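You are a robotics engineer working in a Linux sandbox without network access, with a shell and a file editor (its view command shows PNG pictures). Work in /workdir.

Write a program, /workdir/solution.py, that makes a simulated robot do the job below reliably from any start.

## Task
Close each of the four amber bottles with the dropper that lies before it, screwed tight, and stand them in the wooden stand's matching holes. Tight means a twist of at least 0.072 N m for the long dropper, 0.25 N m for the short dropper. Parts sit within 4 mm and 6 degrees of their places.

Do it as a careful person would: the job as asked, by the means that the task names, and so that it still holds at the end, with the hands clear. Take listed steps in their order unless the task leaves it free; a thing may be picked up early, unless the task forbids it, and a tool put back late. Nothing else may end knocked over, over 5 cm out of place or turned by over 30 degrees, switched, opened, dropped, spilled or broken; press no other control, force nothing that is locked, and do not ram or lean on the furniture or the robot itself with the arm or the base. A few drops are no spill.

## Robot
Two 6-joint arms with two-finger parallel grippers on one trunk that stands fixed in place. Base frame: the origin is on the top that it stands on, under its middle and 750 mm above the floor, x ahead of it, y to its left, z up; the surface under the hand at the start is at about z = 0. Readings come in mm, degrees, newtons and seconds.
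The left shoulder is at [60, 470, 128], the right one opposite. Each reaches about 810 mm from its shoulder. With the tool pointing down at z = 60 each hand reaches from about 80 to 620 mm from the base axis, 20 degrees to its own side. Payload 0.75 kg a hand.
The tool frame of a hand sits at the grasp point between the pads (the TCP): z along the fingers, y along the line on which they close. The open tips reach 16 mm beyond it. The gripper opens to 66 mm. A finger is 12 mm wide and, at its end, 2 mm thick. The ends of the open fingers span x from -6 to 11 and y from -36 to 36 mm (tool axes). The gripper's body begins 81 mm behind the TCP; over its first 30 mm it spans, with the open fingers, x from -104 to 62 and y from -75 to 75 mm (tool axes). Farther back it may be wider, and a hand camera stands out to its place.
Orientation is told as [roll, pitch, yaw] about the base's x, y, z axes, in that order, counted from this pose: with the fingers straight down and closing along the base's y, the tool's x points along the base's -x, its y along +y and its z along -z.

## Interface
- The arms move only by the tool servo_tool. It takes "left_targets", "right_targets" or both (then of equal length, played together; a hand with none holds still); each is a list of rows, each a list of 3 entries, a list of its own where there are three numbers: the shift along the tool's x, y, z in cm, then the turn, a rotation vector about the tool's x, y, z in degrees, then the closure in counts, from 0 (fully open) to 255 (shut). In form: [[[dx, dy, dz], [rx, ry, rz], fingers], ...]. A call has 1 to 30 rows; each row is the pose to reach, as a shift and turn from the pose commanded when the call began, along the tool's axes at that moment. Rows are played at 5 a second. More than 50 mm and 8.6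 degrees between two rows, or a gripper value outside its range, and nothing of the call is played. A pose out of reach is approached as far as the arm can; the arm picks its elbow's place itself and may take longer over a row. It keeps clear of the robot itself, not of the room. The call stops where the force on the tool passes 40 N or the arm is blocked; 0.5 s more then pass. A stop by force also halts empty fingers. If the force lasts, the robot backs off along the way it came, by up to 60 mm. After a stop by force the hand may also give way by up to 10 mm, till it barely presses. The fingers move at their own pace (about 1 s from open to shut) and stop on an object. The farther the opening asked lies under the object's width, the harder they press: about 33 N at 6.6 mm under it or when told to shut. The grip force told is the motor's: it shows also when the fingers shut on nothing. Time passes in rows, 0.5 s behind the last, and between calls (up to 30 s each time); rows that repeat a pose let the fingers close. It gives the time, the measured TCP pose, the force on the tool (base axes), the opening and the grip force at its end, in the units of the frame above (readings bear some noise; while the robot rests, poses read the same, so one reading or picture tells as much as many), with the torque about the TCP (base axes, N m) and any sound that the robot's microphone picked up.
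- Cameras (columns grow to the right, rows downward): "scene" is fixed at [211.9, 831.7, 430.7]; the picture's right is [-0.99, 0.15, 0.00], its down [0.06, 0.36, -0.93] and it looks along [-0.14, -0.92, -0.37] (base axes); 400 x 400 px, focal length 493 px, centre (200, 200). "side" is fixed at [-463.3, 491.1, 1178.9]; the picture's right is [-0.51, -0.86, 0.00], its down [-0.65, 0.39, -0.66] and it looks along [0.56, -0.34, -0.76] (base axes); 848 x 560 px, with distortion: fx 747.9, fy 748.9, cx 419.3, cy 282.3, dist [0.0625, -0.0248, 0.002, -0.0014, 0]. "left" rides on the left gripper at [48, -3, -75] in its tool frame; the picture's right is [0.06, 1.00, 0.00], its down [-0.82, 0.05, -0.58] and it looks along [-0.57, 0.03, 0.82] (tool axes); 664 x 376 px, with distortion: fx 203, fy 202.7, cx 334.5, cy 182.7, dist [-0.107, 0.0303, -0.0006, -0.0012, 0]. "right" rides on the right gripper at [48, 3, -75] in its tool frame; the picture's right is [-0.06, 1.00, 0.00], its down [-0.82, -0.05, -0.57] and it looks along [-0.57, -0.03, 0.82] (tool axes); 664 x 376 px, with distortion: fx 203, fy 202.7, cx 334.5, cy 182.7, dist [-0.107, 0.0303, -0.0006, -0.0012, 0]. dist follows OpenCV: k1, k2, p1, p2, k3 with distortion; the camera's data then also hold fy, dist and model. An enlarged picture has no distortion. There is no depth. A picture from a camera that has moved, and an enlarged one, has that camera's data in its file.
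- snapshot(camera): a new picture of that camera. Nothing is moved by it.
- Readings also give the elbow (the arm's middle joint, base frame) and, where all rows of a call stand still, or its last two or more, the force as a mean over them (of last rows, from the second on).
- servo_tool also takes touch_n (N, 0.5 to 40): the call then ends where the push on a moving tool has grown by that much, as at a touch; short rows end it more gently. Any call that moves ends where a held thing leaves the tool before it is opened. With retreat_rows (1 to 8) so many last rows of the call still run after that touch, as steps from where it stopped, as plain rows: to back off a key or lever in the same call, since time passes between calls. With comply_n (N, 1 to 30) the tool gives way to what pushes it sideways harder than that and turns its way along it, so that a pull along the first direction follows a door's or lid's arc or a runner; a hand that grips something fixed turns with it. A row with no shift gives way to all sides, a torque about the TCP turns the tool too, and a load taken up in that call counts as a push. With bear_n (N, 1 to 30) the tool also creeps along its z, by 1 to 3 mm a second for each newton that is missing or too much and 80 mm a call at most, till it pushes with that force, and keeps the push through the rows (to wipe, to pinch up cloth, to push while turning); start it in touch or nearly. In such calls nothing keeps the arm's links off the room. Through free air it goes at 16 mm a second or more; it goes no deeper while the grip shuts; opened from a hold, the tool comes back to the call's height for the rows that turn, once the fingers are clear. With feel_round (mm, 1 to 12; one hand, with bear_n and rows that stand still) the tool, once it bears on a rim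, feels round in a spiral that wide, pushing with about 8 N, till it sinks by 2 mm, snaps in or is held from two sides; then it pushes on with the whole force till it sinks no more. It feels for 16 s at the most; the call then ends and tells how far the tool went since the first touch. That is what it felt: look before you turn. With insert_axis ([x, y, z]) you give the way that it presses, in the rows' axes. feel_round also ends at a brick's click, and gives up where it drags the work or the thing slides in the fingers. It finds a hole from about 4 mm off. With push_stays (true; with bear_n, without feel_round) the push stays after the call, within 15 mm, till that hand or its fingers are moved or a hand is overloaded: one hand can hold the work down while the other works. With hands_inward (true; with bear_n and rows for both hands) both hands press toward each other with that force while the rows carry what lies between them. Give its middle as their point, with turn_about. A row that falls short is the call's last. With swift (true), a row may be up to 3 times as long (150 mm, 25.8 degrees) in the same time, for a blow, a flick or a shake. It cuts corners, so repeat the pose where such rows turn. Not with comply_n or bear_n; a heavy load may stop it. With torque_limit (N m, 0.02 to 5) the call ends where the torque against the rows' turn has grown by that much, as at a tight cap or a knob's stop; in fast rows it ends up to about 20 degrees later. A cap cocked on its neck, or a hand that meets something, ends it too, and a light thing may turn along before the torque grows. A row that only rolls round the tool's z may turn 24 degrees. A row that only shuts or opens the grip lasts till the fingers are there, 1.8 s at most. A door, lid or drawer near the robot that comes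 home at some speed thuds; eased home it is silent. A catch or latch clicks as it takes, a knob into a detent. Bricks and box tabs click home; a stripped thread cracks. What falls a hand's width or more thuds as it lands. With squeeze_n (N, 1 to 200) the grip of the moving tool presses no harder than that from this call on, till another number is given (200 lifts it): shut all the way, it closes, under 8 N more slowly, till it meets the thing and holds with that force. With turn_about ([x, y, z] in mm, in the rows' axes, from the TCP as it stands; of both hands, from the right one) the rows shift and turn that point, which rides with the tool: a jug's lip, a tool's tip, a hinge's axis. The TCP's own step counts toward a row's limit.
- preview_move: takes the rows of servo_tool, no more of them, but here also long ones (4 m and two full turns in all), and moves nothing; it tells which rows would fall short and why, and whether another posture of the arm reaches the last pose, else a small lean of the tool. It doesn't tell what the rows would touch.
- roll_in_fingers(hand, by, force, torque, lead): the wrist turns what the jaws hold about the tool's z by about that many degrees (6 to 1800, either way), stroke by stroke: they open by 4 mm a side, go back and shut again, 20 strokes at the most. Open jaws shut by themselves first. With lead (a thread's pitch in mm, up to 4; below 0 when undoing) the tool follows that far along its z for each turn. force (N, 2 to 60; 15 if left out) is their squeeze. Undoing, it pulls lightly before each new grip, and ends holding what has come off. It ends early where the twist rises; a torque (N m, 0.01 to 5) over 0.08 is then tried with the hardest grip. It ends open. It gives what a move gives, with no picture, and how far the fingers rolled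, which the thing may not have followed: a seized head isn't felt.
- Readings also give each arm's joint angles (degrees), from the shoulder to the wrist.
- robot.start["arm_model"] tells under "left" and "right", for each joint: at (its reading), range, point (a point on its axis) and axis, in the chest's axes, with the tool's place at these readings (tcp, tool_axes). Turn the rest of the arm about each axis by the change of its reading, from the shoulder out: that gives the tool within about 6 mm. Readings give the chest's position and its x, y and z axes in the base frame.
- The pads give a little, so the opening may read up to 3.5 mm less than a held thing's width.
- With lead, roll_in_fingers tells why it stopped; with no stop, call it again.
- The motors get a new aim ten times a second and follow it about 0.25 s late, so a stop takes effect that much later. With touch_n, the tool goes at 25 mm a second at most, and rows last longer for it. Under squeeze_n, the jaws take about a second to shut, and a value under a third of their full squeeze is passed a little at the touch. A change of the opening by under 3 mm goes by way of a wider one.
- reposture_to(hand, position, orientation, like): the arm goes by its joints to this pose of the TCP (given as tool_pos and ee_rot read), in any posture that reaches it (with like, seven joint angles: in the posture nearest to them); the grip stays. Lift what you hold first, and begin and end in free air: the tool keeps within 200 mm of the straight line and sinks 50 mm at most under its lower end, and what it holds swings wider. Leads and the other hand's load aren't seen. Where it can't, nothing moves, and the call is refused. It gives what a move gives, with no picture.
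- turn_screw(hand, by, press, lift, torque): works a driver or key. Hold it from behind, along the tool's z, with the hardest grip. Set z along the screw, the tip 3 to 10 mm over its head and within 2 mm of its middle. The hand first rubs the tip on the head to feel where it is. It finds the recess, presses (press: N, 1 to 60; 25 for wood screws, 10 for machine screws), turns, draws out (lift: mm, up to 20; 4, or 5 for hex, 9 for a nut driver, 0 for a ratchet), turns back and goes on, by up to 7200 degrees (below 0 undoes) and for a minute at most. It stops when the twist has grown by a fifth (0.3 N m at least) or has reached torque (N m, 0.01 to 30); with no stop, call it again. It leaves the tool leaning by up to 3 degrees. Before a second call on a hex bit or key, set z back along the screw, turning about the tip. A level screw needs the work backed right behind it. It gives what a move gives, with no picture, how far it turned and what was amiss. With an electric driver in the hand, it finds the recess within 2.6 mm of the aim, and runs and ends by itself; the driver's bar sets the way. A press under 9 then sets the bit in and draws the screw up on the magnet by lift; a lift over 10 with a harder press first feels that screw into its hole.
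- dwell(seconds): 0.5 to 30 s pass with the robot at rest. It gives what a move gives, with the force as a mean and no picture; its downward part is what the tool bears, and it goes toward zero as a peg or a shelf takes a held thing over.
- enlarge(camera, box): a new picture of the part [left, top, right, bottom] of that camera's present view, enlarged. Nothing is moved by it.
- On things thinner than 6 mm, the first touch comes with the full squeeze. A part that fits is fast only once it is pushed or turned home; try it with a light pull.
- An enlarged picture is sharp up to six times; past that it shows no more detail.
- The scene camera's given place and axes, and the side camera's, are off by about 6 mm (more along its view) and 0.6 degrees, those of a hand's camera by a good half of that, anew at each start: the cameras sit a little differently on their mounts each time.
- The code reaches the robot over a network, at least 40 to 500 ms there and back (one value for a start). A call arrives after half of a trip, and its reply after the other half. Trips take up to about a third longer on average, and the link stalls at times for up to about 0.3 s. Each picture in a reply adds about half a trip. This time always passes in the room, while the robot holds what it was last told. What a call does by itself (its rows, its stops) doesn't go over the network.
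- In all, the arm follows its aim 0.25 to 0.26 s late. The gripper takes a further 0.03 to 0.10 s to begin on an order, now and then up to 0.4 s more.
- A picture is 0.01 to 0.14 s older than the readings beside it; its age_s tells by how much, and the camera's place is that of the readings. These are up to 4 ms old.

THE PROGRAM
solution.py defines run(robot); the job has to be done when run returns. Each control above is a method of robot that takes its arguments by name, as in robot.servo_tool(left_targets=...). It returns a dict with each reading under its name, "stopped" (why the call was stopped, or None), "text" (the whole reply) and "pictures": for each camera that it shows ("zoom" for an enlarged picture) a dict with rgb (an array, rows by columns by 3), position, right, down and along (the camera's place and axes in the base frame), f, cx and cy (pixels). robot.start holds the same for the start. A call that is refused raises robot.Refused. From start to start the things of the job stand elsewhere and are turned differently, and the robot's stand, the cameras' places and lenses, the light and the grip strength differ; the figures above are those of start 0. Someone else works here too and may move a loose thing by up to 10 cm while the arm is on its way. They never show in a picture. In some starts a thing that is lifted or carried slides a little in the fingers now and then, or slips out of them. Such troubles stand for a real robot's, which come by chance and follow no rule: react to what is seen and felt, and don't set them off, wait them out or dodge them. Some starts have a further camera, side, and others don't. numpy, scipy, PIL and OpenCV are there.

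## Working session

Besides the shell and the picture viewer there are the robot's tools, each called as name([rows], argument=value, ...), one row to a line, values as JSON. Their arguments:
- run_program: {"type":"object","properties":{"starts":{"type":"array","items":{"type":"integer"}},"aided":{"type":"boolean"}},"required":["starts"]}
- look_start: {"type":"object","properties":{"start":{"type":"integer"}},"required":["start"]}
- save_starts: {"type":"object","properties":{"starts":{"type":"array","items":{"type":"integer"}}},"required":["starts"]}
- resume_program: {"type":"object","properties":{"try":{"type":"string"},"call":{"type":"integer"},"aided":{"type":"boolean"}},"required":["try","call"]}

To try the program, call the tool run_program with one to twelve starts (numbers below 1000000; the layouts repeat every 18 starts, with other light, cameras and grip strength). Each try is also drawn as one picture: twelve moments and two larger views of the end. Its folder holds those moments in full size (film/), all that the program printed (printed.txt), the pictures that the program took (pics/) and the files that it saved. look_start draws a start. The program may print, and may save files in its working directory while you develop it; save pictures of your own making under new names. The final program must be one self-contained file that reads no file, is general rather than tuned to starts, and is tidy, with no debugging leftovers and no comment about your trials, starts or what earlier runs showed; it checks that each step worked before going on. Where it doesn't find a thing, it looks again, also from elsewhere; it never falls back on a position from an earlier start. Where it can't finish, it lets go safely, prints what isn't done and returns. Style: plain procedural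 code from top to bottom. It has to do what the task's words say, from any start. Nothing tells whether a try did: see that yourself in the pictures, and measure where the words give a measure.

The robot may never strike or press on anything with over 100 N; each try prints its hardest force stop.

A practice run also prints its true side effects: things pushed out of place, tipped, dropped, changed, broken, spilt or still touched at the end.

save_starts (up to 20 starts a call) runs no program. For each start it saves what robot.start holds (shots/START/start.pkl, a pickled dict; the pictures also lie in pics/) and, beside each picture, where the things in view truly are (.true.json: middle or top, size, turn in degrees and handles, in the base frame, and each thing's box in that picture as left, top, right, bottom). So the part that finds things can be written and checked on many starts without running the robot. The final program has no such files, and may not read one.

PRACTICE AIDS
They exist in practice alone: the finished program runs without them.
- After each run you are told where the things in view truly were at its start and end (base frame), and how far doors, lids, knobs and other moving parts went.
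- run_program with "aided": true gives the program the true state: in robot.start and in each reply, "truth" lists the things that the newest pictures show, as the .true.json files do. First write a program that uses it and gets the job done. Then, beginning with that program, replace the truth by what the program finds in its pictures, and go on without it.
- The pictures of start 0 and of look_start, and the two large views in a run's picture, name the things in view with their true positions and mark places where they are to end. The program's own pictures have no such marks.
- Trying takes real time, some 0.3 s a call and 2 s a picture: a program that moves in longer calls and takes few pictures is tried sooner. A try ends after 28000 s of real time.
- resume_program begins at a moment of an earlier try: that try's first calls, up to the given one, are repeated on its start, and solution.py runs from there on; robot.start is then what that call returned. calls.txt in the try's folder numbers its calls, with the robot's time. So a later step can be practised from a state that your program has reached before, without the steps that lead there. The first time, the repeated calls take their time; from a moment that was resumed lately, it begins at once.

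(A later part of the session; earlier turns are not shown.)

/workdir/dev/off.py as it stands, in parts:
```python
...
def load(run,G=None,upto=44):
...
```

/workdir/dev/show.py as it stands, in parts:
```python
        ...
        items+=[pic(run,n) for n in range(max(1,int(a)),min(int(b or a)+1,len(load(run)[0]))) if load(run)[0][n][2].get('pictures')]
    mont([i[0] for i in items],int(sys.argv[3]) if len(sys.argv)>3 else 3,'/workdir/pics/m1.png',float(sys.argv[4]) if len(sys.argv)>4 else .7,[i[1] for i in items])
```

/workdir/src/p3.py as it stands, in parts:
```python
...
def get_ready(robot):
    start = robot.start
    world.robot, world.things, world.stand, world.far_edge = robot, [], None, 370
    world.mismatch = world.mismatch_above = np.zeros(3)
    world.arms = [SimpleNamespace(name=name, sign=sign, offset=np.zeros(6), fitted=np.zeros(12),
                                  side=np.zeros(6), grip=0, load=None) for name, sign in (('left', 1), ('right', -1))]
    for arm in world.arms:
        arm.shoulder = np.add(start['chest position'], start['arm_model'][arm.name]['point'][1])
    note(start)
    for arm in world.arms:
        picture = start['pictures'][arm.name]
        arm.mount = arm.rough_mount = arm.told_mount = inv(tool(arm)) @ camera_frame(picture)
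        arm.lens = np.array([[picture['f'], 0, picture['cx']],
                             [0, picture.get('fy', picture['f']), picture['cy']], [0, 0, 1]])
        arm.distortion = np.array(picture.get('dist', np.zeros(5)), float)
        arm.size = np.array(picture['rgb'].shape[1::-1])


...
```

run_program(starts=[200,201,202,203,204,205,206,207,208,209,210,211], aided=false)

```text
start 200: the program ran to its end; ended at 1254 s after 812 calls; force stops 0; side effects: none; picture: runs/018_start200/film.png
truly, at the start (base frame, mm): large dropper bottle middle [186.0, 357.0, 56.0], turned -68.0 degrees; slim dropper bottle middle [332.0, 443.0, 29.0], turned 111.0 degrees; squat dropper bottle middle [177.0, -15.0, 28.0], turned -178.0 degrees; squat dropper bottle middle [385.0, -140.0, 28.0], turned -145.0 degrees; long dropper middle [280.0, 299.0, 8.0], turned -85.0 degrees; short dropper middle [305.0, 228.0, 10.0], turned -127.0 degrees; short dropper middle [253.0, 114.0, 10.0], turned -106.0 degrees; short dropper middle [341.0, -64.0, 10.0], turned -127.0 degrees; deodorant cap middle [459.0, 8.0, 100.0], turned -94.0 degrees; perfume cap middle [463.0, 184.0, 159.0], turned -82.0 degrees; roll-on deodorant middle [459.0, 8.0, 57.0], turned -94.0 degrees; perfume bottle middle [463.0, 184.0, 111.0], turned -82.0 degrees; swivel mirror middle [546.0, 169.0, 239.0], turned to 124.1 degrees (shut 0.0, open 180.0); organiser lid middle [493.0, 168.0, 121.0], turned to -0.0 degrees (shut 0.0, open 67.0); organiser top drawer middle [496.0, 169.0, 80.0], slid to 0.0 (shut 0.0, open 140.0); make-up organiser middle [505.0, 168.0, 129.0], turned -90.0 degrees
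truly, at the end (base frame, mm): large dropper bottle middle [351.0, -284.0, 62.0], turned -73.0 degrees; slim dropper bottle middle [352.0, -336.0, 35.0], turned -156.0 degrees; squat dropper bottle middle [350.0, -386.0, 34.0], turned -158.0 degrees; squat dropper bottle middle [352.0, -436.0, 34.0], turned -59.0 degrees; long dropper middle [351.0, -284.0, 79.0], turned -33.0 degrees; short dropper middle [352.0, -336.0, 52.0], turned -20.0 degrees; short dropper middle [350.0, -386.0, 51.0], turned -40.0 degrees; short dropper middle [352.0, -436.0, 51.0], turned 135.0 degrees; wooden bottle stand middle [351.0, -360.0, 12.0], turned -90.0 degrees; glass stirring rod middle [215.0, -500.0, 3.0], turned -82.0 degrees; small beaker middle [350.0, -550.0, 34.0], turned -60.0 degrees; oil pump middle [511.0, -520.0, 183.0], slid to -0.0 (shut 0.0, open 15.0); perfume cap middle [463.0, 184.0, 159.0], turned -82.0 degrees; perfume bottle middle [463.0, 184.0, 111.0], turned -82.0 degrees; jojoba pump bottle middle [525.0, -520.0, 80.0], turned -90.0 degrees; organiser lid middle [493.0, 168.0, 121.0], turned to -0.0 degrees (shut 0.0, open 67.0)
truly, parts that move: swivel mirror turns from 0 (shut) to 180 (open) degrees: 124.1 at the start, 124.1 to 124.1 on the way, 124.1 at the end; organiser lid turns from 0 (shut) to 67 (open) degrees: -0 at the start, -0 to -0 on the way, -0 at the end; organiser top drawer slides from 0 (shut) to 140 (open) mm: 0 at the start, 0 to 0 on the way, 0 at the end; oil pump slides from 0 (shut) to 15 (open) mm: -0 at the start, -0 to -0 on the way, -0 at the end; organiser bottom drawer slides from 0 (shut) to 140 (open) mm: 0 at the start, 0 to 0 on the way, 0 at the end

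start 201: the program ran to its end; ended at 1474 s after 871 calls; force stops 0; side effects: none; picture: runs/018_start201/film.png
truly, at the start (base frame, mm): large dropper bottle middle [279.0, 344.0, 56.0], turned 165.0 degrees; slim dropper bottle middle [272.0, 188.0, 29.0], turned 80.0 degrees; squat dropper bottle middle [272.0, 111.0, 28.0], turned 48.0 degrees; squat dropper bottle middle [228.0, -56.0, 28.0], turned -111.0 degrees; long dropper middle [221.0, 271.0, 8.0], turned -101.0 degrees; short dropper middle [366.0, 243.0, 10.0], turned -104.0 degrees; short dropper middle [235.0, 110.0, 10.0], turned -115.0 degrees; short dropper middle [284.0, -100.0, 10.0], turned -130.0 degrees; perfume cap middle [513.0, 184.0, 159.0], turned -82.0 degrees; deodorant cap middle [509.0, 8.0, 100.0], turned -94.0 degrees; perfume bottle middle [513.0, 184.0, 111.0], turned -82.0 degrees; roll-on deodorant middle [509.0, 8.0, 57.0], turned -94.0 degrees; organiser lid middle [543.0, 168.0, 121.0], turned to -0.0 degrees (shut 0.0, open 67.0); swivel mirror middle [596.0, 169.0, 239.0], turned to 124.1 degrees (shut 0.0, open 180.0); organiser top drawer middle [546.0, 169.0, 80.0], slid to 0.0 (shut 0.0, open 140.0); make-up organiser middle [555.0, 168.0, 129.0], turned -90.0 degrees
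truly, at the end (base frame, mm): large dropper bottle middle [406.0, -283.0, 62.0], turned 132.0 degrees; slim dropper bottle middle [406.0, -336.0, 35.0], turned 59.0 degrees; squat dropper bottle middle [407.0, -386.0, 34.0], turned 42.0 degrees; squat dropper bottle middle [406.0, -436.0, 34.0], turned -97.0 degrees; long dropper middle [406.0, -283.0, 79.0], turned -58.0 degrees; short dropper middle [406.0, -336.0, 52.0], turned -59.0 degrees; short dropper middle [407.0, -386.0, 52.0], turned -58.0 degrees; short dropper middle [406.0, -436.0, 51.0], turned 143.0 degrees; glass stirring rod middle [265.0, -500.0, 3.0], turned -82.0 degrees; wooden bottle stand middle [405.0, -359.0, 12.0], turned -89.0 degrees; small beaker middle [400.0, -550.0, 34.0], turned -60.0 degrees; oil pump middle [561.0, -520.0, 183.0], slid to -0.0 (shut 0.0, open 15.0); perfume cap middle [513.0, 184.0, 159.0], turned -82.0 degrees; perfume bottle middle [513.0, 184.0, 111.0], turned -82.0 degrees; jojoba pump bottle middle [575.0, -520.0, 80.0], turned -90.0 degrees; organiser lid middle [543.0, 168.0, 121.0], turned to -0.0 degrees (shut 0.0, open 67.0)
truly, parts that move: organiser lid turns from 0 (shut) to 67 (open) degrees: -0 at the start, -0 to -0 on the way, -0 at the end; swivel mirror turns from 0 (shut) to 180 (open) degrees: 124.1 at the start, 124.1 to 124.1 on the way, 124.1 at the end; organiser top drawer slides from 0 (shut) to 140 (open) mm: 0 at the start, 0 to 0 on the way, 0 at the end; organiser bottom drawer slides from 0 (shut) to 140 (open) mm: 0 at the start, 0 to 0 on the way, 0 at the end; oil pump slides from 0 (shut) to 15 (open) mm: -0 at the start, -0 to -0 on the way, -0 at the end
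Trouble: the collar does not go over the neck.
Trouble: the squat bottle is not where it was.

start 202: the program ran to its end; ended at 1192 s after 773 calls; force stops 0; side effects: none; picture: runs/018_start202/film.png
truly, at the start (base frame, mm): large dropper bottle middle [179.0, 351.0, 56.0], turned 41.0 degrees; slim dropper bottle middle [189.0, 127.0, 29.0], turned -69.0 degrees; squat dropper bottle middle [203.0, -61.0, 28.0], turned -29.0 degrees; squat dropper bottle middle [293.0, -106.0, 28.0], turned -40.0 degrees; long dropper middle [134.0, 300.0, 8.0], turned -135.0 degrees; short dropper middle [281.0, 212.0, 10.0], turned -112.0 degrees; short dropper middle [270.0, 108.0, 10.0], turned -113.0 degrees; short dropper middle [376.0, -92.0, 10.0], turned -87.0 degrees; deodorant cap middle [459.0, 8.0, 100.0], turned -94.0 degrees; perfume cap middle [463.0, 184.0, 159.0], turned -82.0 degrees; roll-on deodorant middle [459.0, 8.0, 57.0], turned -94.0 degrees; perfume bottle middle [463.0, 184.0, 111.0], turned -82.0 degrees; swivel mirror middle [546.0, 169.0, 239.0], turned to 124.1 degrees (shut 0.0, open 180.0); organiser lid middle [493.0, 168.0, 121.0], turned to -0.0 degrees (shut 0.0, open 67.0); organiser top drawer middle [496.0, 169.0, 80.0], slid to 0.0 (shut 0.0, open 140.0); make-up organiser middle [504.0, 168.0, 129.0], turned -90.0 degrees
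truly, at the end (base frame, mm): large dropper bottle middle [352.0, -285.0, 62.0], turned 49.0 degrees; slim dropper bottle middle [352.0, -338.0, 35.0], turned -64.0 degrees; squat dropper bottle middle [351.0, -388.0, 34.0], turned -7.0 degrees; squat dropper bottle middle [352.0, -438.0, 34.0], turned -7.0 degrees; long dropper middle [352.0, -285.0, 79.0], turned -29.0 degrees; short dropper middle [352.0, -338.0, 52.0], turned -52.0 degrees; short dropper middle [351.0, -388.0, 52.0], turned -41.0 degrees; short dropper middle [352.0, -438.0, 51.0], turned 134.0 degrees; wooden bottle stand middle [351.0, -360.0, 12.0], turned -90.0 degrees; glass stirring rod middle [215.0, -500.0, 3.0], turned -82.0 degrees; small beaker middle [350.0, -550.0, 34.0], turned -60.0 degrees; oil pump middle [512.0, -520.0, 183.0], slid to -0.0 (shut 0.0, open 15.0); perfume cap middle [463.0, 184.0, 159.0], turned -82.0 degrees; perfume bottle middle [463.0, 184.0, 111.0], turned -82.0 degrees; organiser lid middle [493.0, 168.0, 121.0], turned to -0.0 degrees (shut 0.0, open 67.0); jojoba pump bottle middle [525.0, -520.0, 80.0], turned -90.0 degrees
truly, parts that move: swivel mirror turns from 0 (shut) to 180 (open) degrees: 124.1 at the start, 124.1 to 124.1 on the way, 124.1 at the end; organiser lid turns from 0 (shut) to 67 (open) degrees: -0 at the start, -0 to -0 on the way, -0 at the end; organiser top drawer slides from 0 (shut) to 140 (open) mm: 0 at the start, 0 to 0 on the way, 0 at the end; oil pump slides from 0 (shut) to 15 (open) mm: -0 at the start, -0 to -0 on the way, -0 at the end; organiser bottom drawer slides from 0 (shut) to 140 (open) mm: 0 at the start, 0 to 0 on the way, 0 at the end

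start 203: the program ran to its end; ended at 1250 s after 782 calls; force stops 0; side effects: none; picture: runs/018_start203/film.png
truly, at the start (base frame, mm): large dropper bottle middle [272.0, 415.0, 56.0], turned -14.0 degrees; slim dropper bottle middle [96.0, 198.0, 29.0], turned -99.0 degrees; squat dropper bottle middle [352.0, 62.0, 28.0], turned -83.0 degrees; squat dropper bottle middle [101.0, 59.0, 28.0], turned 48.0 degrees; long dropper middle [267.0, 348.0, 8.0], turned -114.0 degrees; short dropper middle [226.0, 205.0, 10.0], turned -99.0 degrees; short dropper middle [271.0, 93.0, 10.0], turned -117.0 degrees; short dropper middle [169.0, -104.0, 10.0], turned -103.0 degrees; deodorant cap middle [459.0, 8.0, 100.0], turned -94.0 degrees; roll-on deodorant middle [459.0, 8.0, 57.0], turned -94.0 degrees; perfume cap middle [463.0, 184.0, 159.0], turned -82.0 degrees; perfume bottle middle [463.0, 184.0, 111.0], turned -82.0 degrees; organiser lid middle [493.0, 168.0, 121.0], turned to -0.0 degrees (shut 0.0, open 67.0); swivel mirror middle [546.0, 169.0, 239.0], turned to 124.1 degrees (shut 0.0, open 180.0); organiser top drawer middle [496.0, 169.0, 80.0], slid to 0.0 (shut 0.0, open 140.0); make-up organiser middle [505.0, 168.0, 129.0], turned -90.0 degrees
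truly, at the end (base frame, mm): large dropper bottle middle [351.0, -284.0, 62.0], turned -55.0 degrees; slim dropper bottle middle [351.0, -336.0, 35.0], turned -73.0 degrees; squat dropper bottle middle [351.0, -386.0, 34.0], turned -102.0 degrees; squat dropper bottle middle [350.0, -436.0, 34.0], turned 36.0 degrees; long dropper middle [351.0, -284.0, 79.0], turned -52.0 degrees; short dropper middle [351.0, -336.0, 52.0], turned -41.0 degrees; short dropper middle [351.0, -386.0, 51.0], turned -54.0 degrees; short dropper middle [350.0, -436.0, 51.0], turned 135.0 degrees; wooden bottle stand middle [350.0, -360.0, 12.0], turned -90.0 degrees; glass stirring rod middle [215.0, -500.0, 3.0], turned -82.0 degrees; small beaker middle [350.0, -550.0, 34.0], turned -60.0 degrees; oil pump middle [511.0, -520.0, 183.0], slid to -0.0 (shut 0.0, open 15.0); perfume cap middle [463.0, 184.0, 159.0], turned -82.0 degrees; perfume bottle middle [463.0, 184.0, 111.0], turned -82.0 degrees; jojoba pump bottle middle [525.0, -520.0, 80.0], turned -90.0 degrees; organiser lid middle [493.0, 168.0, 121.0], turned to -0.0 degrees (shut 0.0, open 67.0)
truly, parts that move: organiser lid turns from 0 (shut) to 67 (open) degrees: -0 at the start, -0 to -0 on the way, -0 at the end; swivel mirror turns from 0 (shut) to 180 (open) degrees: 124.1 at the start, 124.1 to 124.1 on the way, 124.1 at the end; organiser top drawer slides from 0 (shut) to 140 (open) mm: 0 at the start, 0 to 0 on the way, 0 at the end; oil pump slides from 0 (shut) to 15 (open) mm: -0 at the start, -0 to -0 on the way, -0 at the end; organiser bottom drawer slides from 0 (shut) to 140 (open) mm: 0 at the start, 0 to 0 on the way, 0 at the end

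start 204: the program ran to its end; ended at 1238 s after 727 calls; force stops 0; side effects: none; picture: runs/018_start204/film.png
truly, at the start (base frame, mm): large dropper bottle middle [196.0, 395.0, 56.0], turned -168.0 degrees; slim dropper bottle middle [277.0, 443.0, 29.0], turned 1.0 degrees; squat dropper bottle middle [164.0, -18.0, 28.0], turned 63.0 degrees; squat dropper bottle middle [152.0, 49.0, 28.0], turned 165.0 degrees; long dropper middle [227.0, 334.0, 8.0], turned -87.0 degrees; short dropper middle [224.0, 240.0, 10.0], turned -129.0 degrees; short dropper middle [237.0, 92.0, 10.0], turned -105.0 degrees; short dropper middle [195.0, -100.0, 10.0], turned -110.0 degrees; deodorant cap middle [409.0, 8.0, 100.0], turned -94.0 degrees; perfume cap middle [413.0, 184.0, 159.0], turned -82.0 degrees; roll-on deodorant middle [409.0, 8.0, 57.0], turned -94.0 degrees; perfume bottle middle [413.0, 184.0, 111.0], turned -82.0 degrees; swivel mirror middle [496.0, 169.0, 239.0], turned to 124.1 degrees (shut 0.0, open 180.0); organiser lid middle [443.0, 168.0, 121.0], turned to -0.0 degrees (shut 0.0, open 67.0); organiser top drawer middle [446.0, 169.0, 80.0], slid to 0.0 (shut 0.0, open 140.0); make-up organiser middle [455.0, 168.0, 129.0], turned -90.0 degrees
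truly, at the end (base frame, mm): large dropper bottle middle [301.0, -285.0, 62.0], turned -160.0 degrees; slim dropper bottle middle [300.0, -336.0, 35.0], turned -133.0 degrees; squat dropper bottle middle [298.0, -437.0, 34.0], turned 77.0 degrees; squat dropper bottle middle [300.0, -386.0, 34.0], turned -161.0 degrees; long dropper middle [301.0, -285.0, 79.0], turned -18.0 degrees; short dropper middle [300.0, -336.0, 52.0], turned -166.0 degrees; short dropper middle [300.0, -386.0, 52.0], turned -30.0 degrees; short dropper middle [298.0, -437.0, 51.0], turned 139.0 degrees; oil pump middle [461.0, -520.0, 183.0], slid to -0.0 (shut 0.0, open 15.0); wooden bottle stand middle [300.0, -360.0, 12.0], turned -90.0 degrees; small beaker middle [300.0, -550.0, 34.0], turned -60.0 degrees; perfume cap middle [413.0, 184.0, 159.0], turned -82.0 degrees; glass stirring rod middle [165.0, -500.0, 3.0], turned -82.0 degrees; perfume bottle middle [413.0, 184.0, 111.0], turned -82.0 degrees; jojoba pump bottle middle [475.0, -520.0, 80.0], turned -90.0 degrees; organiser lid middle [443.0, 168.0, 121.0], turned to -0.0 degrees (shut 0.0, open 67.0)
truly, parts that move: swivel mirror turns from 0 (shut) to 180 (open) degrees: 124.1 at the start, 124.1 to 124.1 on the way, 124.1 at the end; organiser lid turns from 0 (shut) to 67 (open) degrees: -0 at the start, -0 to -0 on the way, -0 at the end; organiser top drawer slides from 0 (shut) to 140 (open) mm: 0 at the start, 0 to 0 on the way, 0 at the end; oil pump slides from 0 (shut) to 15 (open) mm: -0 at the start, -0 to -0 on the way, -0 at the end; organiser bottom drawer slides from 0 (shut) to 140 (open) mm: 0 at the start, 0 to 0 on the way, 0 at the end

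start 205: the program ran to its end; ended at 1197 s after 717 calls; force stops 0; side effects: none; picture: runs/018_start205/film.png
truly, at the start (base frame, mm): large dropper bottle middle [166.0, 202.0, 56.0], turned -106.0 degrees; slim dropper bottle middle [237.0, 418.0, 29.0], turned 116.0 degrees; squat dropper bottle middle [419.0, 273.0, 28.0], turned -12.0 degrees; squat dropper bottle middle [195.0, 6.0, 28.0], turned 72.0 degrees; long dropper middle [238.0, 315.0, 8.0], turned -89.0 degrees; short dropper middle [320.0, 248.0, 10.0], turned -121.0 degrees; short dropper middle [325.0, 168.0, 10.0], turned -119.0 degrees; short dropper middle [300.0, 11.0, 10.0], turned -71.0 degrees; oil pump middle [562.0, -470.0, 183.0], slid to -0.0 (shut 0.0, open 15.0); small beaker middle [400.0, -500.0, 34.0], turned -60.0 degrees; jojoba pump bottle middle [575.0, -470.0, 80.0], turned -90.0 degrees; glass stirring rod middle [265.0, -450.0, 3.0], turned -82.0 degrees; wooden bottle stand middle [400.0, -310.0, 12.0], turned -90.0 degrees; small funnel middle [498.0, -603.0, 25.0], turned -50.0 degrees; perfume cap middle [513.0, 234.0, 159.0], turned -82.0 degrees; large beaker middle [590.0, -635.0, 48.0], turned 110.0 degrees
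truly, at the end (base frame, mm): large dropper bottle middle [400.0, -235.0, 62.0], turned -107.0 degrees; slim dropper bottle middle [401.0, -286.0, 35.0], turned 63.0 degrees; squat dropper bottle middle [401.0, -336.0, 34.0], turned -68.0 degrees; squat dropper bottle middle [401.0, -386.0, 34.0], turned 85.0 degrees; long dropper middle [400.0, -235.0, 79.0], turned -65.0 degrees; short dropper middle [401.0, -286.0, 52.0], turned -55.0 degrees; short dropper middle [401.0, -336.0, 51.0], turned -65.0 degrees; short dropper middle [401.0, -386.0, 51.0], turned 138.0 degrees; glass stirring rod middle [265.0, -450.0, 3.0], turned -82.0 degrees; small beaker middle [400.0, -500.0, 34.0], turned -60.0 degrees; wooden bottle stand middle [400.0, -310.0, 12.0], turned -90.0 degrees; perfume cap middle [513.0, 234.0, 159.0], turned -82.0 degrees; oil pump middle [562.0, -470.0, 183.0], slid to -0.0 (shut 0.0, open 15.0); perfume bottle middle [513.0, 234.0, 111.0], turned -82.0 degrees; organiser lid middle [543.0, 218.0, 121.0], turned to -0.0 degrees (shut 0.0, open 67.0); jojoba pump bottle middle [575.0, -470.0, 80.0], turned -90.0 degrees
truly, parts that move: oil pump slides from 0 (shut) to 15 (open) mm: -0 at the start, -0 to -0 on the way, -0 at the end; organiser lid turns from 0 (shut) to 67 (open) degrees: -0 at the start, -0 to -0 on the way, -0 at the end; swivel mirror turns from 0 (shut) to 180 (open) degrees: 124.1 at the start, 124.1 to 124.1 on the way, 124.1 at the end; organiser top drawer slides from 0 (shut) to 140 (open) mm: 0 at the start, 0 to 0 on the way, 0 at the end; organiser bottom drawer slides from 0 (shut) to 140 (open) mm: 0 at the start, 0 to 0 on the way, 0 at the end

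start 206: the program ran to its end; ended at 1212 s after 716 calls; force stops 0; side effects: none; picture: runs/018_start206/film.png
truly, at the start (base frame, mm): large dropper bottle middle [255.0, 432.0, 56.0], turned 7.0 degrees; slim dropper bottle middle [65.0, 278.0, 29.0], turned 47.0 degrees; squat dropper bottle middle [83.0, 54.0, 28.0], turned -139.0 degrees; squat dropper bottle middle [119.0, -149.0, 28.0], turned -115.0 degrees; long dropper middle [228.0, 318.0, 8.0], turned -73.0 degrees; short dropper middle [214.0, 158.0, 10.0], turned -85.0 degrees; short dropper middle [171.0, 61.0, 10.0], turned -90.0 degrees; short dropper middle [136.0, -94.0, 10.0], turned -133.0 degrees; deodorant cap middle [409.0, 8.0, 100.0], turned -94.0 degrees; roll-on deodorant middle [409.0, 8.0, 57.0], turned -94.0 degrees; perfume cap middle [413.0, 184.0, 159.0], turned -82.0 degrees; organiser lid middle [443.0, 168.0, 121.0], turned to -0.0 degrees (shut 0.0, open 67.0); perfume bottle middle [413.0, 184.0, 111.0], turned -82.0 degrees; organiser top drawer middle [446.0, 169.0, 80.0], slid to 0.0 (shut 0.0, open 140.0); swivel mirror middle [496.0, 169.0, 239.0], turned to 124.1 degrees (shut 0.0, open 180.0); make-up organiser middle [455.0, 168.0, 129.0], turned -90.0 degrees
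truly, at the end (base frame, mm): large dropper bottle middle [301.0, -283.0, 62.0], turned -36.0 degrees; slim dropper bottle middle [301.0, -335.0, 35.0], turned 82.0 degrees; squat dropper bottle middle [300.0, -385.0, 34.0], turned 134.0 degrees; squat dropper bottle middle [300.0, -435.0, 34.0], turned -105.0 degrees; long dropper middle [301.0, -283.0, 79.0], turned -47.0 degrees; short dropper middle [301.0, -335.0, 52.0], turned -23.0 degrees; short dropper middle [300.0, -385.0, 51.0], turned 127.0 degrees; short dropper middle [300.0, -435.0, 51.0], turned 131.0 degrees; oil pump middle [461.0, -520.0, 183.0], slid to -0.0 (shut 0.0, open 15.0); wooden bottle stand middle [300.0, -359.0, 12.0], turned -90.0 degrees; small beaker middle [300.0, -550.0, 34.0], turned -60.0 degrees; perfume cap middle [413.0, 184.0, 159.0], turned -82.0 degrees; glass stirring rod middle [165.0, -500.0, 3.0], turned -82.0 degrees; perfume bottle middle [413.0, 184.0, 111.0], turned -82.0 degrees; jojoba pump bottle middle [475.0, -520.0, 80.0], turned -90.0 degrees; organiser lid middle [443.0, 168.0, 121.0], turned to -0.0 degrees (shut 0.0, open 67.0)
truly, parts that move: organiser lid turns from 0 (shut) to 67 (open) degrees: -0 at the start, -0 to -0 on the way, -0 at the end; organiser top drawer slides from 0 (shut) to 140 (open) mm: 0 at the start, 0 to 0 on the way, 0 at the end; swivel mirror turns from 0 (shut) to 180 (open) degrees: 124.1 at the start, 124.1 to 124.1 on the way, 124.1 at the end; oil pump slides from 0 (shut) to 15 (open) mm: -0 at the start, -0 to -0 on the way, -0 at the end; organiser bottom drawer slides from 0 (shut) to 140 (open) mm: 0 at the start, 0 to 0 on the way, 0 at the end

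start 207: the program ran to its end; ended at 1345 s after 719 calls; force stops 0; side effects: none; picture: runs/018_start207/film.png
truly, at the start (base frame, mm): large dropper bottle middle [262.0, 491.0, 56.0], turned 52.0 degrees; slim dropper bottle middle [133.0, 103.0, 29.0], turned -131.0 degrees; squat dropper bottle middle [130.0, 272.0, 28.0], turned -13.0 degrees; squat dropper bottle middle [296.0, 110.0, 28.0], turned 34.0 degrees; long dropper middle [250.0, 411.0, 8.0], turned -76.0 degrees; short dropper middle [257.0, 264.0, 10.0], turned -135.0 degrees; short dropper middle [250.0, 180.0, 10.0], turned -91.0 degrees; short dropper middle [397.0, -5.0, 10.0], turned -94.0 degrees; perfume cap middle [463.0, 284.0, 159.0], turned -82.0 degrees; deodorant cap middle [459.0, 108.0, 100.0], turned -94.0 degrees; roll-on deodorant middle [459.0, 108.0, 57.0], turned -94.0 degrees; perfume bottle middle [463.0, 284.0, 111.0], turned -82.0 degrees; organiser lid middle [493.0, 268.0, 121.0], turned to -0.0 degrees (shut 0.0, open 67.0); swivel mirror middle [546.0, 269.0, 239.0], turned to 124.1 degrees (shut 0.0, open 180.0); organiser top drawer middle [496.0, 269.0, 80.0], slid to 0.0 (shut 0.0, open 140.0); make-up organiser middle [505.0, 268.0, 129.0], turned -90.0 degrees
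truly, at the end (base frame, mm): large dropper bottle middle [350.0, -186.0, 62.0], turned -14.0 degrees; slim dropper bottle middle [352.0, -238.0, 35.0], turned -107.0 degrees; squat dropper bottle middle [352.0, -288.0, 34.0], turned 2.0 degrees; squat dropper bottle middle [353.0, -337.0, 34.0], turned 53.0 degrees; long dropper middle [350.0, -186.0, 79.0], turned -53.0 degrees; short dropper middle [352.0, -238.0, 52.0], turned -50.0 degrees; short dropper middle [352.0, -288.0, 52.0], turned -42.0 degrees; short dropper middle [353.0, -337.0, 51.0], turned 131.0 degrees; small beaker middle [350.0, -450.0, 34.0], turned -60.0 degrees; glass stirring rod middle [215.0, -400.0, 3.0], turned -82.0 degrees; perfume cap middle [463.0, 284.0, 159.0], turned -82.0 degrees; oil pump middle [511.0, -420.0, 183.0], slid to -0.0 (shut 0.0, open 15.0); perfume bottle middle [463.0, 284.0, 111.0], turned -82.0 degrees; wooden bottle stand middle [351.0, -260.0, 12.0], turned -90.0 degrees; organiser lid middle [493.0, 268.0, 121.0], turned to -0.0 degrees (shut 0.0, open 67.0); swivel mirror middle [546.0, 269.0, 239.0], turned to 124.1 degrees (shut 0.0, open 180.0)
truly, parts that move: organiser lid turns from 0 (shut) to 67 (open) degrees: -0 at the start, -0 to -0 on the way, -0 at the end; swivel mirror turns from 0 (shut) to 180 (open) degrees: 124.1 at the start, 124.1 to 124.1 on the way, 124.1 at the end; organiser top drawer slides from 0 (shut) to 140 (open) mm: 0 at the start, 0 to 0 on the way, 0 at the end; oil pump slides from 0 (shut) to 15 (open) mm: -0 at the start, -0 to -0 on the way, -0 at the end; organiser bottom drawer slides from 0 (shut) to 140 (open) mm: 0 at the start, 0 to 0 on the way, 0 at the end

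start 208: the program ran to its end; ended at 1371 s after 764 calls; force stops 0; side effects: none; picture: runs/018_start208/film.png
truly, at the start (base frame, mm): large dropper bottle middle [132.0, 72.0, 56.0], turned -143.0 degrees; slim dropper bottle middle [216.0, 175.0, 29.0], turned 126.0 degrees; squat dropper bottle middle [265.0, 3.0, 28.0], turned 32.0 degrees; squat dropper bottle middle [403.0, 15.0, 28.0], turned 51.0 degrees; long dropper middle [187.0, 250.0, 8.0], turned -77.0 degrees; short dropper middle [330.0, 274.0, 10.0], turned -135.0 degrees; short dropper middle [384.0, 153.0, 10.0], turned -127.0 degrees; short dropper middle [355.0, 58.0, 10.0], turned -68.0 degrees; perfume cap middle [513.0, 234.0, 159.0], turned -82.0 degrees; perfume bottle middle [513.0, 234.0, 111.0], turned -82.0 degrees; organiser lid middle [543.0, 218.0, 121.0], turned to -0.0 degrees (shut 0.0, open 67.0); organiser top drawer middle [546.0, 219.0, 80.0], slid to 0.0 (shut 0.0, open 140.0); swivel mirror middle [596.0, 219.0, 239.0], turned to 124.1 degrees (shut 0.0, open 180.0); make-up organiser middle [555.0, 218.0, 129.0], turned -90.0 degrees; organiser bottom drawer middle [545.0, 219.0, 23.0], slid to 0.0 (shut 0.0, open 140.0); deodorant cap middle [509.0, 58.0, 100.0], turned -94.0 degrees
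truly, at the end (base frame, mm): large dropper bottle middle [402.0, -233.0, 62.0], turned -132.0 degrees; slim dropper bottle middle [401.0, -287.0, 35.0], turned 118.0 degrees; squat dropper bottle middle [401.0, -385.0, 34.0], turned 56.0 degrees; squat dropper bottle middle [401.0, -335.0, 34.0], turned 21.0 degrees; long dropper middle [402.0, -233.0, 79.0], turned -56.0 degrees; short dropper middle [401.0, -287.0, 52.0], turned -55.0 degrees; short dropper middle [401.0, -335.0, 52.0], turned -54.0 degrees; short dropper middle [401.0, -385.0, 51.0], turned 135.0 degrees; glass stirring rod middle [265.0, -450.0, 3.0], turned -82.0 degrees; small beaker middle [400.0, -500.0, 34.0], turned -60.0 degrees; wooden bottle stand middle [401.0, -309.0, 12.0], turned -90.0 degrees; oil pump middle [561.0, -470.0, 183.0], slid to -0.0 (shut 0.0, open 15.0); perfume cap middle [513.0, 234.0, 159.0], turned -82.0 degrees; perfume bottle middle [513.0, 234.0, 111.0], turned -82.0 degrees; organiser lid middle [543.0, 218.0, 121.0], turned to -0.0 degrees (shut 0.0, open 67.0); jojoba pump bottle middle [575.0, -470.0, 80.0], turned -90.0 degrees
truly, parts that move: organiser lid turns from 0 (shut) to 67 (open) degrees: -0 at the start, -0 to -0 on the way, -0 at the end; organiser top drawer slides from 0 (shut) to 140 (open) mm: 0 at the start, 0 to 0 on the way, 0 at the end; swivel mirror turns from 0 (shut) to 180 (open) degrees: 124.1 at the start, 124.1 to 124.1 on the way, 124.1 at the end; organiser bottom drawer slides from 0 (shut) to 140 (open) mm: 0 at the start, 0 to 0 on the way, 0 at the end; oil pump slides from 0 (shut) to 15 (open) mm: -0 at the start, -0 to -0 on the way, -0 at the end

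start 209: the program ran to its end; ended at 1290 s after 771 calls; force stops 0; side effects: none; picture: runs/018_start209/film.png
truly, at the start (base frame, mm): large dropper bottle middle [347.0, 448.0, 56.0], turned -30.0 degrees; slim dropper bottle middle [214.0, 166.0, 29.0], turned 76.0 degrees; squat dropper bottle middle [403.0, 116.0, 28.0], turned 146.0 degrees; squat dropper bottle middle [164.0, 174.0, 28.0], turned -2.0 degrees; long dropper middle [296.0, 398.0, 8.0], turned -124.0 degrees; short dropper middle [360.0, 251.0, 10.0], turned -139.0 degrees; short dropper middle [312.0, 166.0, 10.0], turned -98.0 degrees; short dropper middle [328.0, 8.0, 10.0], turned -78.0 degrees; oil pump middle [562.0, -470.0, 183.0], slid to -0.0 (shut 0.0, open 15.0); small beaker middle [400.0, -500.0, 34.0], turned -60.0 degrees; jojoba pump bottle middle [575.0, -470.0, 80.0], turned -90.0 degrees; glass stirring rod middle [265.0, -450.0, 3.0], turned -82.0 degrees; wooden bottle stand middle [400.0, -310.0, 12.0], turned -90.0 degrees; small funnel middle [498.0, -603.0, 25.0], turned -50.0 degrees; perfume cap middle [513.0, 234.0, 159.0], turned -82.0 degrees; large beaker middle [590.0, -635.0, 48.0], turned 110.0 degrees
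truly, at the end (base frame, mm): large dropper bottle middle [400.0, -235.0, 62.0], turned -84.0 degrees; slim dropper bottle middle [401.0, -287.0, 35.0], turned 51.0 degrees; squat dropper bottle middle [401.0, -387.0, 34.0], turned 121.0 degrees; squat dropper bottle middle [400.0, -338.0, 34.0], turned 10.0 degrees; long dropper middle [400.0, -235.0, 79.0], turned -50.0 degrees; short dropper middle [401.0, -287.0, 52.0], turned -41.0 degrees; short dropper middle [400.0, -338.0, 51.0], turned -47.0 degrees; short dropper middle [401.0, -387.0, 51.0], turned -53.0 degrees; glass stirring rod middle [265.0, -450.0, 3.0], turned -82.0 degrees; small beaker middle [400.0, -500.0, 34.0], turned -60.0 degrees; wooden bottle stand middle [400.0, -310.0, 12.0], turned -90.0 degrees; perfume cap middle [513.0, 234.0, 159.0], turned -82.0 degrees; oil pump middle [562.0, -470.0, 183.0], slid to -0.0 (shut 0.0, open 15.0); perfume bottle middle [513.0, 234.0, 111.0], turned -82.0 degrees; organiser lid middle [543.0, 218.0, 121.0], turned to -0.0 degrees (shut 0.0, open 67.0); jojoba pump bottle middle [575.0, -470.0, 80.0], turned -90.0 degrees
truly, parts that move: oil pump slides from 0 (shut) to 15 (open) mm: -0 at the start, -0 to -0 on the way, -0 at the end; organiser lid turns from 0 (shut) to 67 (open) degrees: -0 at the start, -0 to -0 on the way, -0 at the end; swivel mirror turns from 0 (shut) to 180 (open) degrees: 124.1 at the start, 124.1 to 124.1 on the way, 124.1 at the end; organiser top drawer slides from 0 (shut) to 140 (open) mm: 0 at the start, 0 to 0 on the way, 0 at the end; organiser bottom drawer slides from 0 (shut) to 140 (open) mm: 0 at the start, 0 to 0 on the way, 0 at the end

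start 210: the program ran to its end; ended at 1225 s after 775 calls; force stops 0; side effects: none; picture: runs/018_start210/film.png
truly, at the start (base frame, mm): large dropper bottle middle [212.0, 327.0, 56.0], turned -178.0 degrees; slim dropper bottle middle [179.0, 419.0, 29.0], turned 70.0 degrees; squat dropper bottle middle [216.0, 228.0, 28.0], turned -150.0 degrees; squat dropper bottle middle [145.0, 50.0, 28.0], turned 175.0 degrees; long dropper middle [285.0, 408.0, 8.0], turned -96.0 degrees; short dropper middle [290.0, 330.0, 10.0], turned -121.0 degrees; short dropper middle [292.0, 208.0, 10.0], turned -111.0 degrees; short dropper middle [246.0, 38.0, 10.0], turned -73.0 degrees; oil pump middle [512.0, -420.0, 183.0], slid to -0.0 (shut 0.0, open 15.0); perfume cap middle [463.0, 284.0, 159.0], turned -82.0 degrees; small beaker middle [350.0, -450.0, 34.0], turned -60.0 degrees; perfume bottle middle [463.0, 284.0, 111.0], turned -82.0 degrees; jojoba pump bottle middle [525.0, -420.0, 80.0], turned -90.0 degrees; organiser lid middle [493.0, 268.0, 121.0], turned to -0.0 degrees (shut 0.0, open 67.0); small funnel middle [448.0, -553.0, 25.0], turned -50.0 degrees; swivel mirror middle [546.0, 269.0, 239.0], turned to 124.1 degrees (shut 0.0, open 180.0)
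truly, at the end (base frame, mm): large dropper bottle middle [350.0, -184.0, 62.0], turned 153.0 degrees; slim dropper bottle middle [349.0, -236.0, 35.0], turned 171.0 degrees; squat dropper bottle middle [349.0, -286.0, 34.0], turned -163.0 degrees; squat dropper bottle middle [349.0, -337.0, 34.0], turned 178.0 degrees; long dropper middle [350.0, -184.0, 79.0], turned -64.0 degrees; short dropper middle [349.0, -236.0, 52.0], turned -50.0 degrees; short dropper middle [349.0, -286.0, 51.0], turned -70.0 degrees; short dropper middle [349.0, -337.0, 51.0], turned 128.0 degrees; small beaker middle [350.0, -450.0, 34.0], turned -60.0 degrees; glass stirring rod middle [215.0, -400.0, 3.0], turned -82.0 degrees; perfume cap middle [463.0, 284.0, 159.0], turned -82.0 degrees; oil pump middle [512.0, -420.0, 183.0], slid to -0.0 (shut 0.0, open 15.0); perfume bottle middle [463.0, 284.0, 111.0], turned -82.0 degrees; wooden bottle stand middle [350.0, -260.0, 12.0], turned -90.0 degrees; organiser lid middle [493.0, 268.0, 121.0], turned to -0.0 degrees (shut 0.0, open 67.0); swivel mirror middle [546.0, 269.0, 239.0], turned to 124.1 degrees (shut 0.0, open 180.0)
truly, parts that move: oil pump slides from 0 (shut) to 15 (open) mm: -0 at the start, -0 to -0 on the way, -0 at the end; organiser lid turns from 0 (shut) to 67 (open) degrees: -0 at the start, -0 to -0 on the way, -0 at the end; swivel mirror turns from 0 (shut) to 180 (open) degrees: 124.1 at the start, 124.1 to 124.1 on the way, 124.1 at the end; organiser top drawer slides from 0 (shut) to 140 (open) mm: 0 at the start, 0 to 0 on the way, 0 at the end; organiser bottom drawer slides from 0 (shut) to 140 (open) mm: 0 at the start, 0 to 0 on the way, 0 at the end

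start 211: the program ran to its end; ended at 1279 s after 741 calls; force stops 0; side effects: none; picture: runs/018_start211/film.png
truly, at the start (base frame, mm): large dropper bottle middle [185.0, 246.0, 56.0], turned 177.0 degrees; slim dropper bottle middle [352.0, 447.0, 29.0], turned 161.0 degrees; squat dropper bottle middle [304.0, -90.0, 28.0], turned 112.0 degrees; squat dropper bottle middle [412.0, -29.0, 28.0], turned -124.0 degrees; long dropper middle [248.0, 365.0, 8.0], turned -82.0 degrees; short dropper middle [285.0, 256.0, 10.0], turned -156.0 degrees; short dropper middle [197.0, 55.0, 10.0], turned -82.0 degrees; short dropper middle [332.0, 30.0, 10.0], turned -89.0 degrees; perfume cap middle [513.0, 234.0, 159.0], turned -82.0 degrees; perfume bottle middle [513.0, 234.0, 111.0], turned -82.0 degrees; organiser lid middle [543.0, 218.0, 121.0], turned to -0.0 degrees (shut 0.0, open 67.0); organiser top drawer middle [546.0, 219.0, 80.0], slid to 0.0 (shut 0.0, open 140.0); swivel mirror middle [596.0, 219.0, 239.0], turned to 124.1 degrees (shut 0.0, open 180.0); deodorant cap middle [509.0, 58.0, 100.0], turned -94.0 degrees; make-up organiser middle [555.0, 218.0, 129.0], turned -90.0 degrees; organiser bottom drawer middle [545.0, 219.0, 23.0], slid to 0.0 (shut 0.0, open 140.0)
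truly, at the end (base frame, mm): large dropper bottle middle [400.0, -234.0, 62.0], turned 180.0 degrees; slim dropper bottle middle [401.0, -286.0, 35.0], turned 138.0 degrees; squat dropper bottle middle [400.0, -336.0, 34.0], turned 10.0 degrees; squat dropper bottle middle [399.0, -387.0, 34.0], turned -71.0 degrees; long dropper middle [400.0, -234.0, 79.0], turned -48.0 degrees; short dropper middle [401.0, -286.0, 52.0], turned -46.0 degrees; short dropper middle [400.0, -336.0, 51.0], turned 10.0 degrees; short dropper middle [399.0, -387.0, 51.0], turned 141.0 degrees; glass stirring rod middle [265.0, -450.0, 3.0], turned -82.0 degrees; small beaker middle [400.0, -500.0, 34.0], turned -60.0 degrees; wooden bottle stand middle [400.0, -310.0, 12.0], turned -90.0 degrees; oil pump middle [561.0, -470.0, 183.0], slid to -0.0 (shut 0.0, open 15.0); perfume cap middle [513.0, 234.0, 159.0], turned -82.0 degrees; perfume bottle middle [513.0, 234.0, 111.0], turned -82.0 degrees; organiser lid middle [543.0, 218.0, 121.0], turned to -0.0 degrees (shut 0.0, open 67.0); jojoba pump bottle middle [575.0, -470.0, 80.0], turned -90.0 degrees
truly, parts that move: organiser lid turns from 0 (shut) to 67 (open) degrees: -0 at the start, -0 to -0 on the way, -0 at the end; organiser top drawer slides from 0 (shut) to 140 (open) mm: 0 at the start, 0 to 0 on the way, 0 at the end; swivel mirror turns from 0 (shut) to 180 (open) degrees: 124.1 at the start, 124.1 to 124.1 on the way, 124.1 at the end; organiser bottom drawer slides from 0 (shut) to 140 (open) mm: 0 at the start, 0 to 0 on the way, 0 at the end; oil pump slides from 0 (shut) to 15 (open) mm: -0 at the start, -0 to -0 on the way, -0 at the end
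Trouble: the right hand lost the squat bottle.
```

```bash
cd /workdir; ls runs/018_start211 runs/018_start211/pics | head -30; ls runs/018_start211/pics | wc -l; sed -n '1,5p;400,410p' runs/018_start211/calls.txt | cut -c1-250; cat runs/018_start211/printed.txt
```

```text
runs/018_start211:
calls.txt
film
film.png
pics
printed.txt
solution.py

runs/018_start211/pics:
000_left.json
000_left.png
000_right.json
000_right.png
000_scene.json
000_scene.png
000_side.json
000_side.png
005_zoom.json
005_zoom.png
008_zoom.json
008_zoom.png
010_zoom.json
010_zoom.png
011_zoom.json
011_zoom.png
014_zoom.json
014_zoom.png
016_zoom.json
016_zoom.png
020_zoom.json
260
1 2.9 s servo_tool
2 6.8 s servo_tool
3 9.2 s servo_tool
4 9.4 s enlarge
5 13.1 s servo_tool
400 696.4 s servo_tool
401 698.5 s servo_tool
402 701.8 s servo_tool
403 702.0 s preview_move
404 703.6 s servo_tool
405 705.1 s servo_tool
406 705.3 s enlarge
407 707.1 s servo_tool
408 708.6 s servo_tool
409 709.9 s servo_tool
410 711.6 s servo_tool
Trouble: the right hand lost the squat bottle.
```

View /workdir/runs/018_start211/film.png

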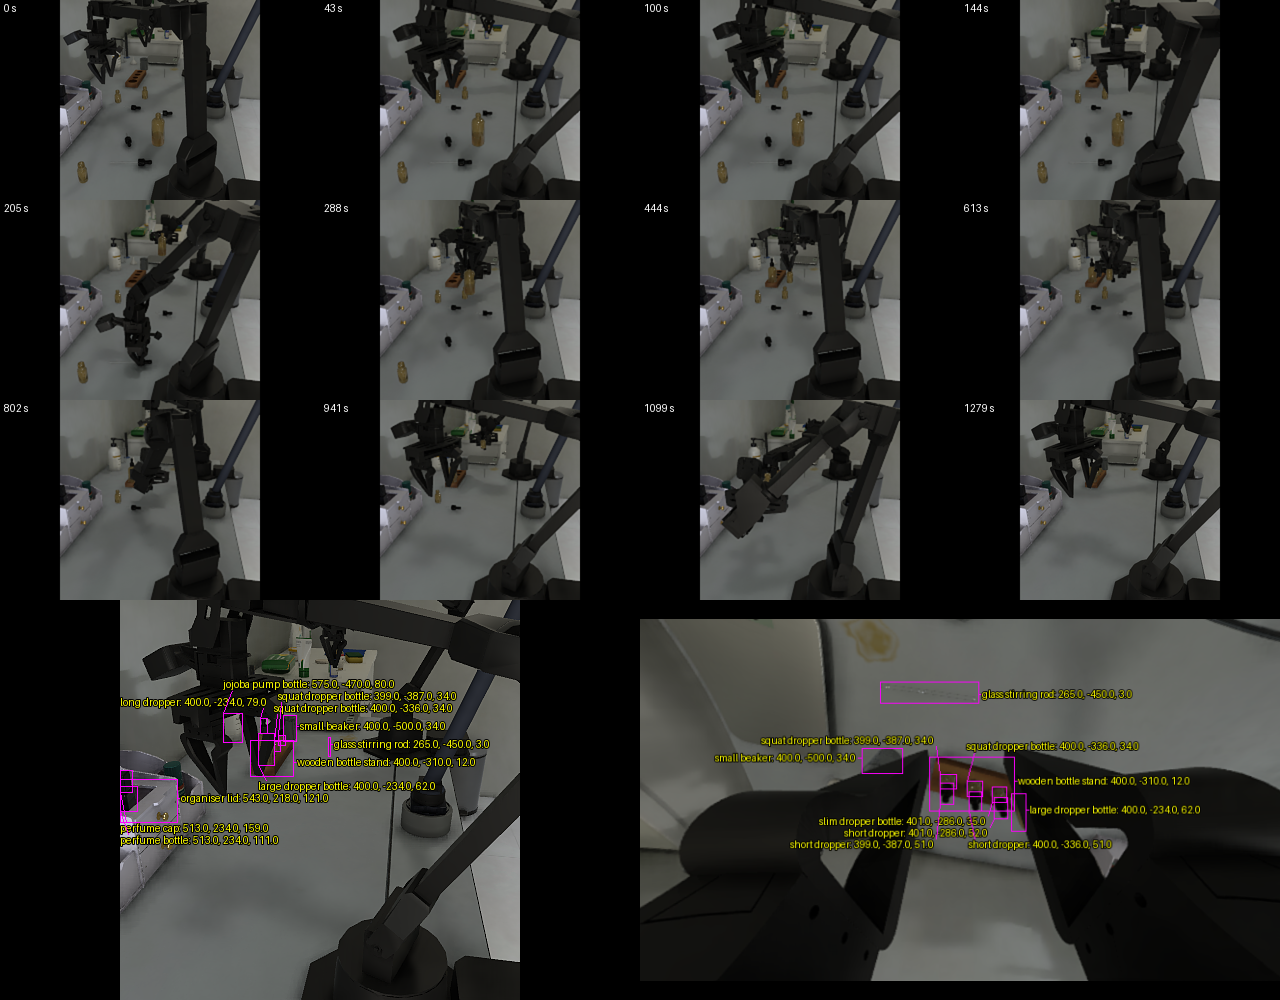

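```bash
cd /workdir && cat > dev/finalpics.py <<'E'
# finalpics.py RUN [from to] : list wide pictures of a FINAL run, or montage of a range -> pics/m1.png
import sys,glob,json,cv2,numpy as np
run=sys.argv[1]; F=sorted(glob.glob(f'/workdir/runs/{run}/pics/*_zoom.png'))
if len(sys.argv)<3:
    for i,f in enumerate(F):
        j=json.load(open(f[:-3]+'json')); im=cv2.imread(f)
        if i>22 and j['f']<400: print(i,f[-12:],im.shape,round(j['f']),np.round(j['position']))
else:
    T=[]
    for i in range(int(sys.argv[2]),int(sys.argv[3])):
        im=cv2.imread(F[i]); s=250/max(im.shape[:2]); im=cv2.resize((255*(im/255.)**.6).astype('uint8'),None,fx=s,fy=s,interpolation=cv2.INTER_AREA)
        t=np.zeros((250,250,3),'uint8'); t[:im.shape[0],:im.shape[1]]=im; cv2.putText(t,f'{i} {F[i][-12:-9]}',(3,14),0,.5,(0,255,255)); T.append(t)
    while len(T)%5: T.append(T[0]*0)
    cv2.imwrite('/workdir/pics/m1.png',np.vstack([np.hstack(T[i:i+5]) for i in range(0,len(T),5)]))
E
python3 dev/finalpics.py 018_start211; echo; python3 dev/finalpics.py 018_start201
```

```text
34 086_zoom.png (377, 664, 3) 234 [ 288. -295.  353.]
37 110_zoom.png (377, 664, 3) 330 [264. -97.  92.]
38 112_zoom.png (377, 664, 3) 287 [260. -60. 100.]
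40 137_zoom.png (377, 664, 3) 185 [ 261. -387.  171.]
41 142_zoom.png (377, 664, 3) 395 [174.  78. 382.]
42 146_zoom.png (377, 664, 3) 328 [263. -31. 105.]
61 314_zoom.png (377, 664, 3) 274 [ 261. -387.  174.]
62 319_zoom.png (377, 664, 3) 391 [170.  80. 324.]
84 487_zoom.png (377, 664, 3) 291 [253. 384. 171.]
85 491_zoom.png (377, 664, 3) 362 [181. -83. 312.]
94 578_zoom.png (377, 664, 3) 234 [ 171. -315.  263.]
97 597_zoom.png (377, 664, 3) 284 [ 263. -387.  174.]
110 694_zoom.png (377, 664, 3) 292 [254. 385. 170.]
111 698_zoom.png (377, 664, 3) 359 [181. -83. 313.]

34 086_zoom.png (377, 664, 3) 234 [ 282. -300.  356.]
37 110_zoom.png (377, 664, 3) 337 [254. -97.  98.]
38 112_zoom.png (377, 664, 3) 289 [248. -56. 102.]
40 134_zoom.png (377, 664, 3) 184 [ 252. -384.  170.]
41 139_zoom.png (377, 664, 3) 381 [169.  78. 391.]
42 143_zoom.png (377, 664, 3) 337 [255. -27. 112.]
43 144_zoom.png (377, 664, 3) 386 [170.  82. 369.]
61 317_zoom.png (377, 664, 3) 297 [ 252. -384.  172.]
85 513_zoom.png (377, 664, 3) 291 [ 251. -383.  172.]
86 517_zoom.png (377, 664, 3) 374 [163.  80. 329.]
91 625_zoom.png (377, 664, 3) 296 [ 254. -390.  173.]
92 627_zoom.png (377, 664, 3) 375 [164.  79. 331.]
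110 776_zoom.png (377, 664, 3) 234 [ 176. -192.  264.]
116 822_zoom.png (377, 664, 3) 272 [246. 384. 168.]
117 826_zoom.png (377, 664, 3) 388 [172. -83. 323.]
```

```bash
cd /workdir && python3 dev/finalpics.py 018_start211 88 103 && cp pics/m1.png pics/m2.png && python3 dev/finalpics.py 018_start201 104 114
```

```text
(no output)
```

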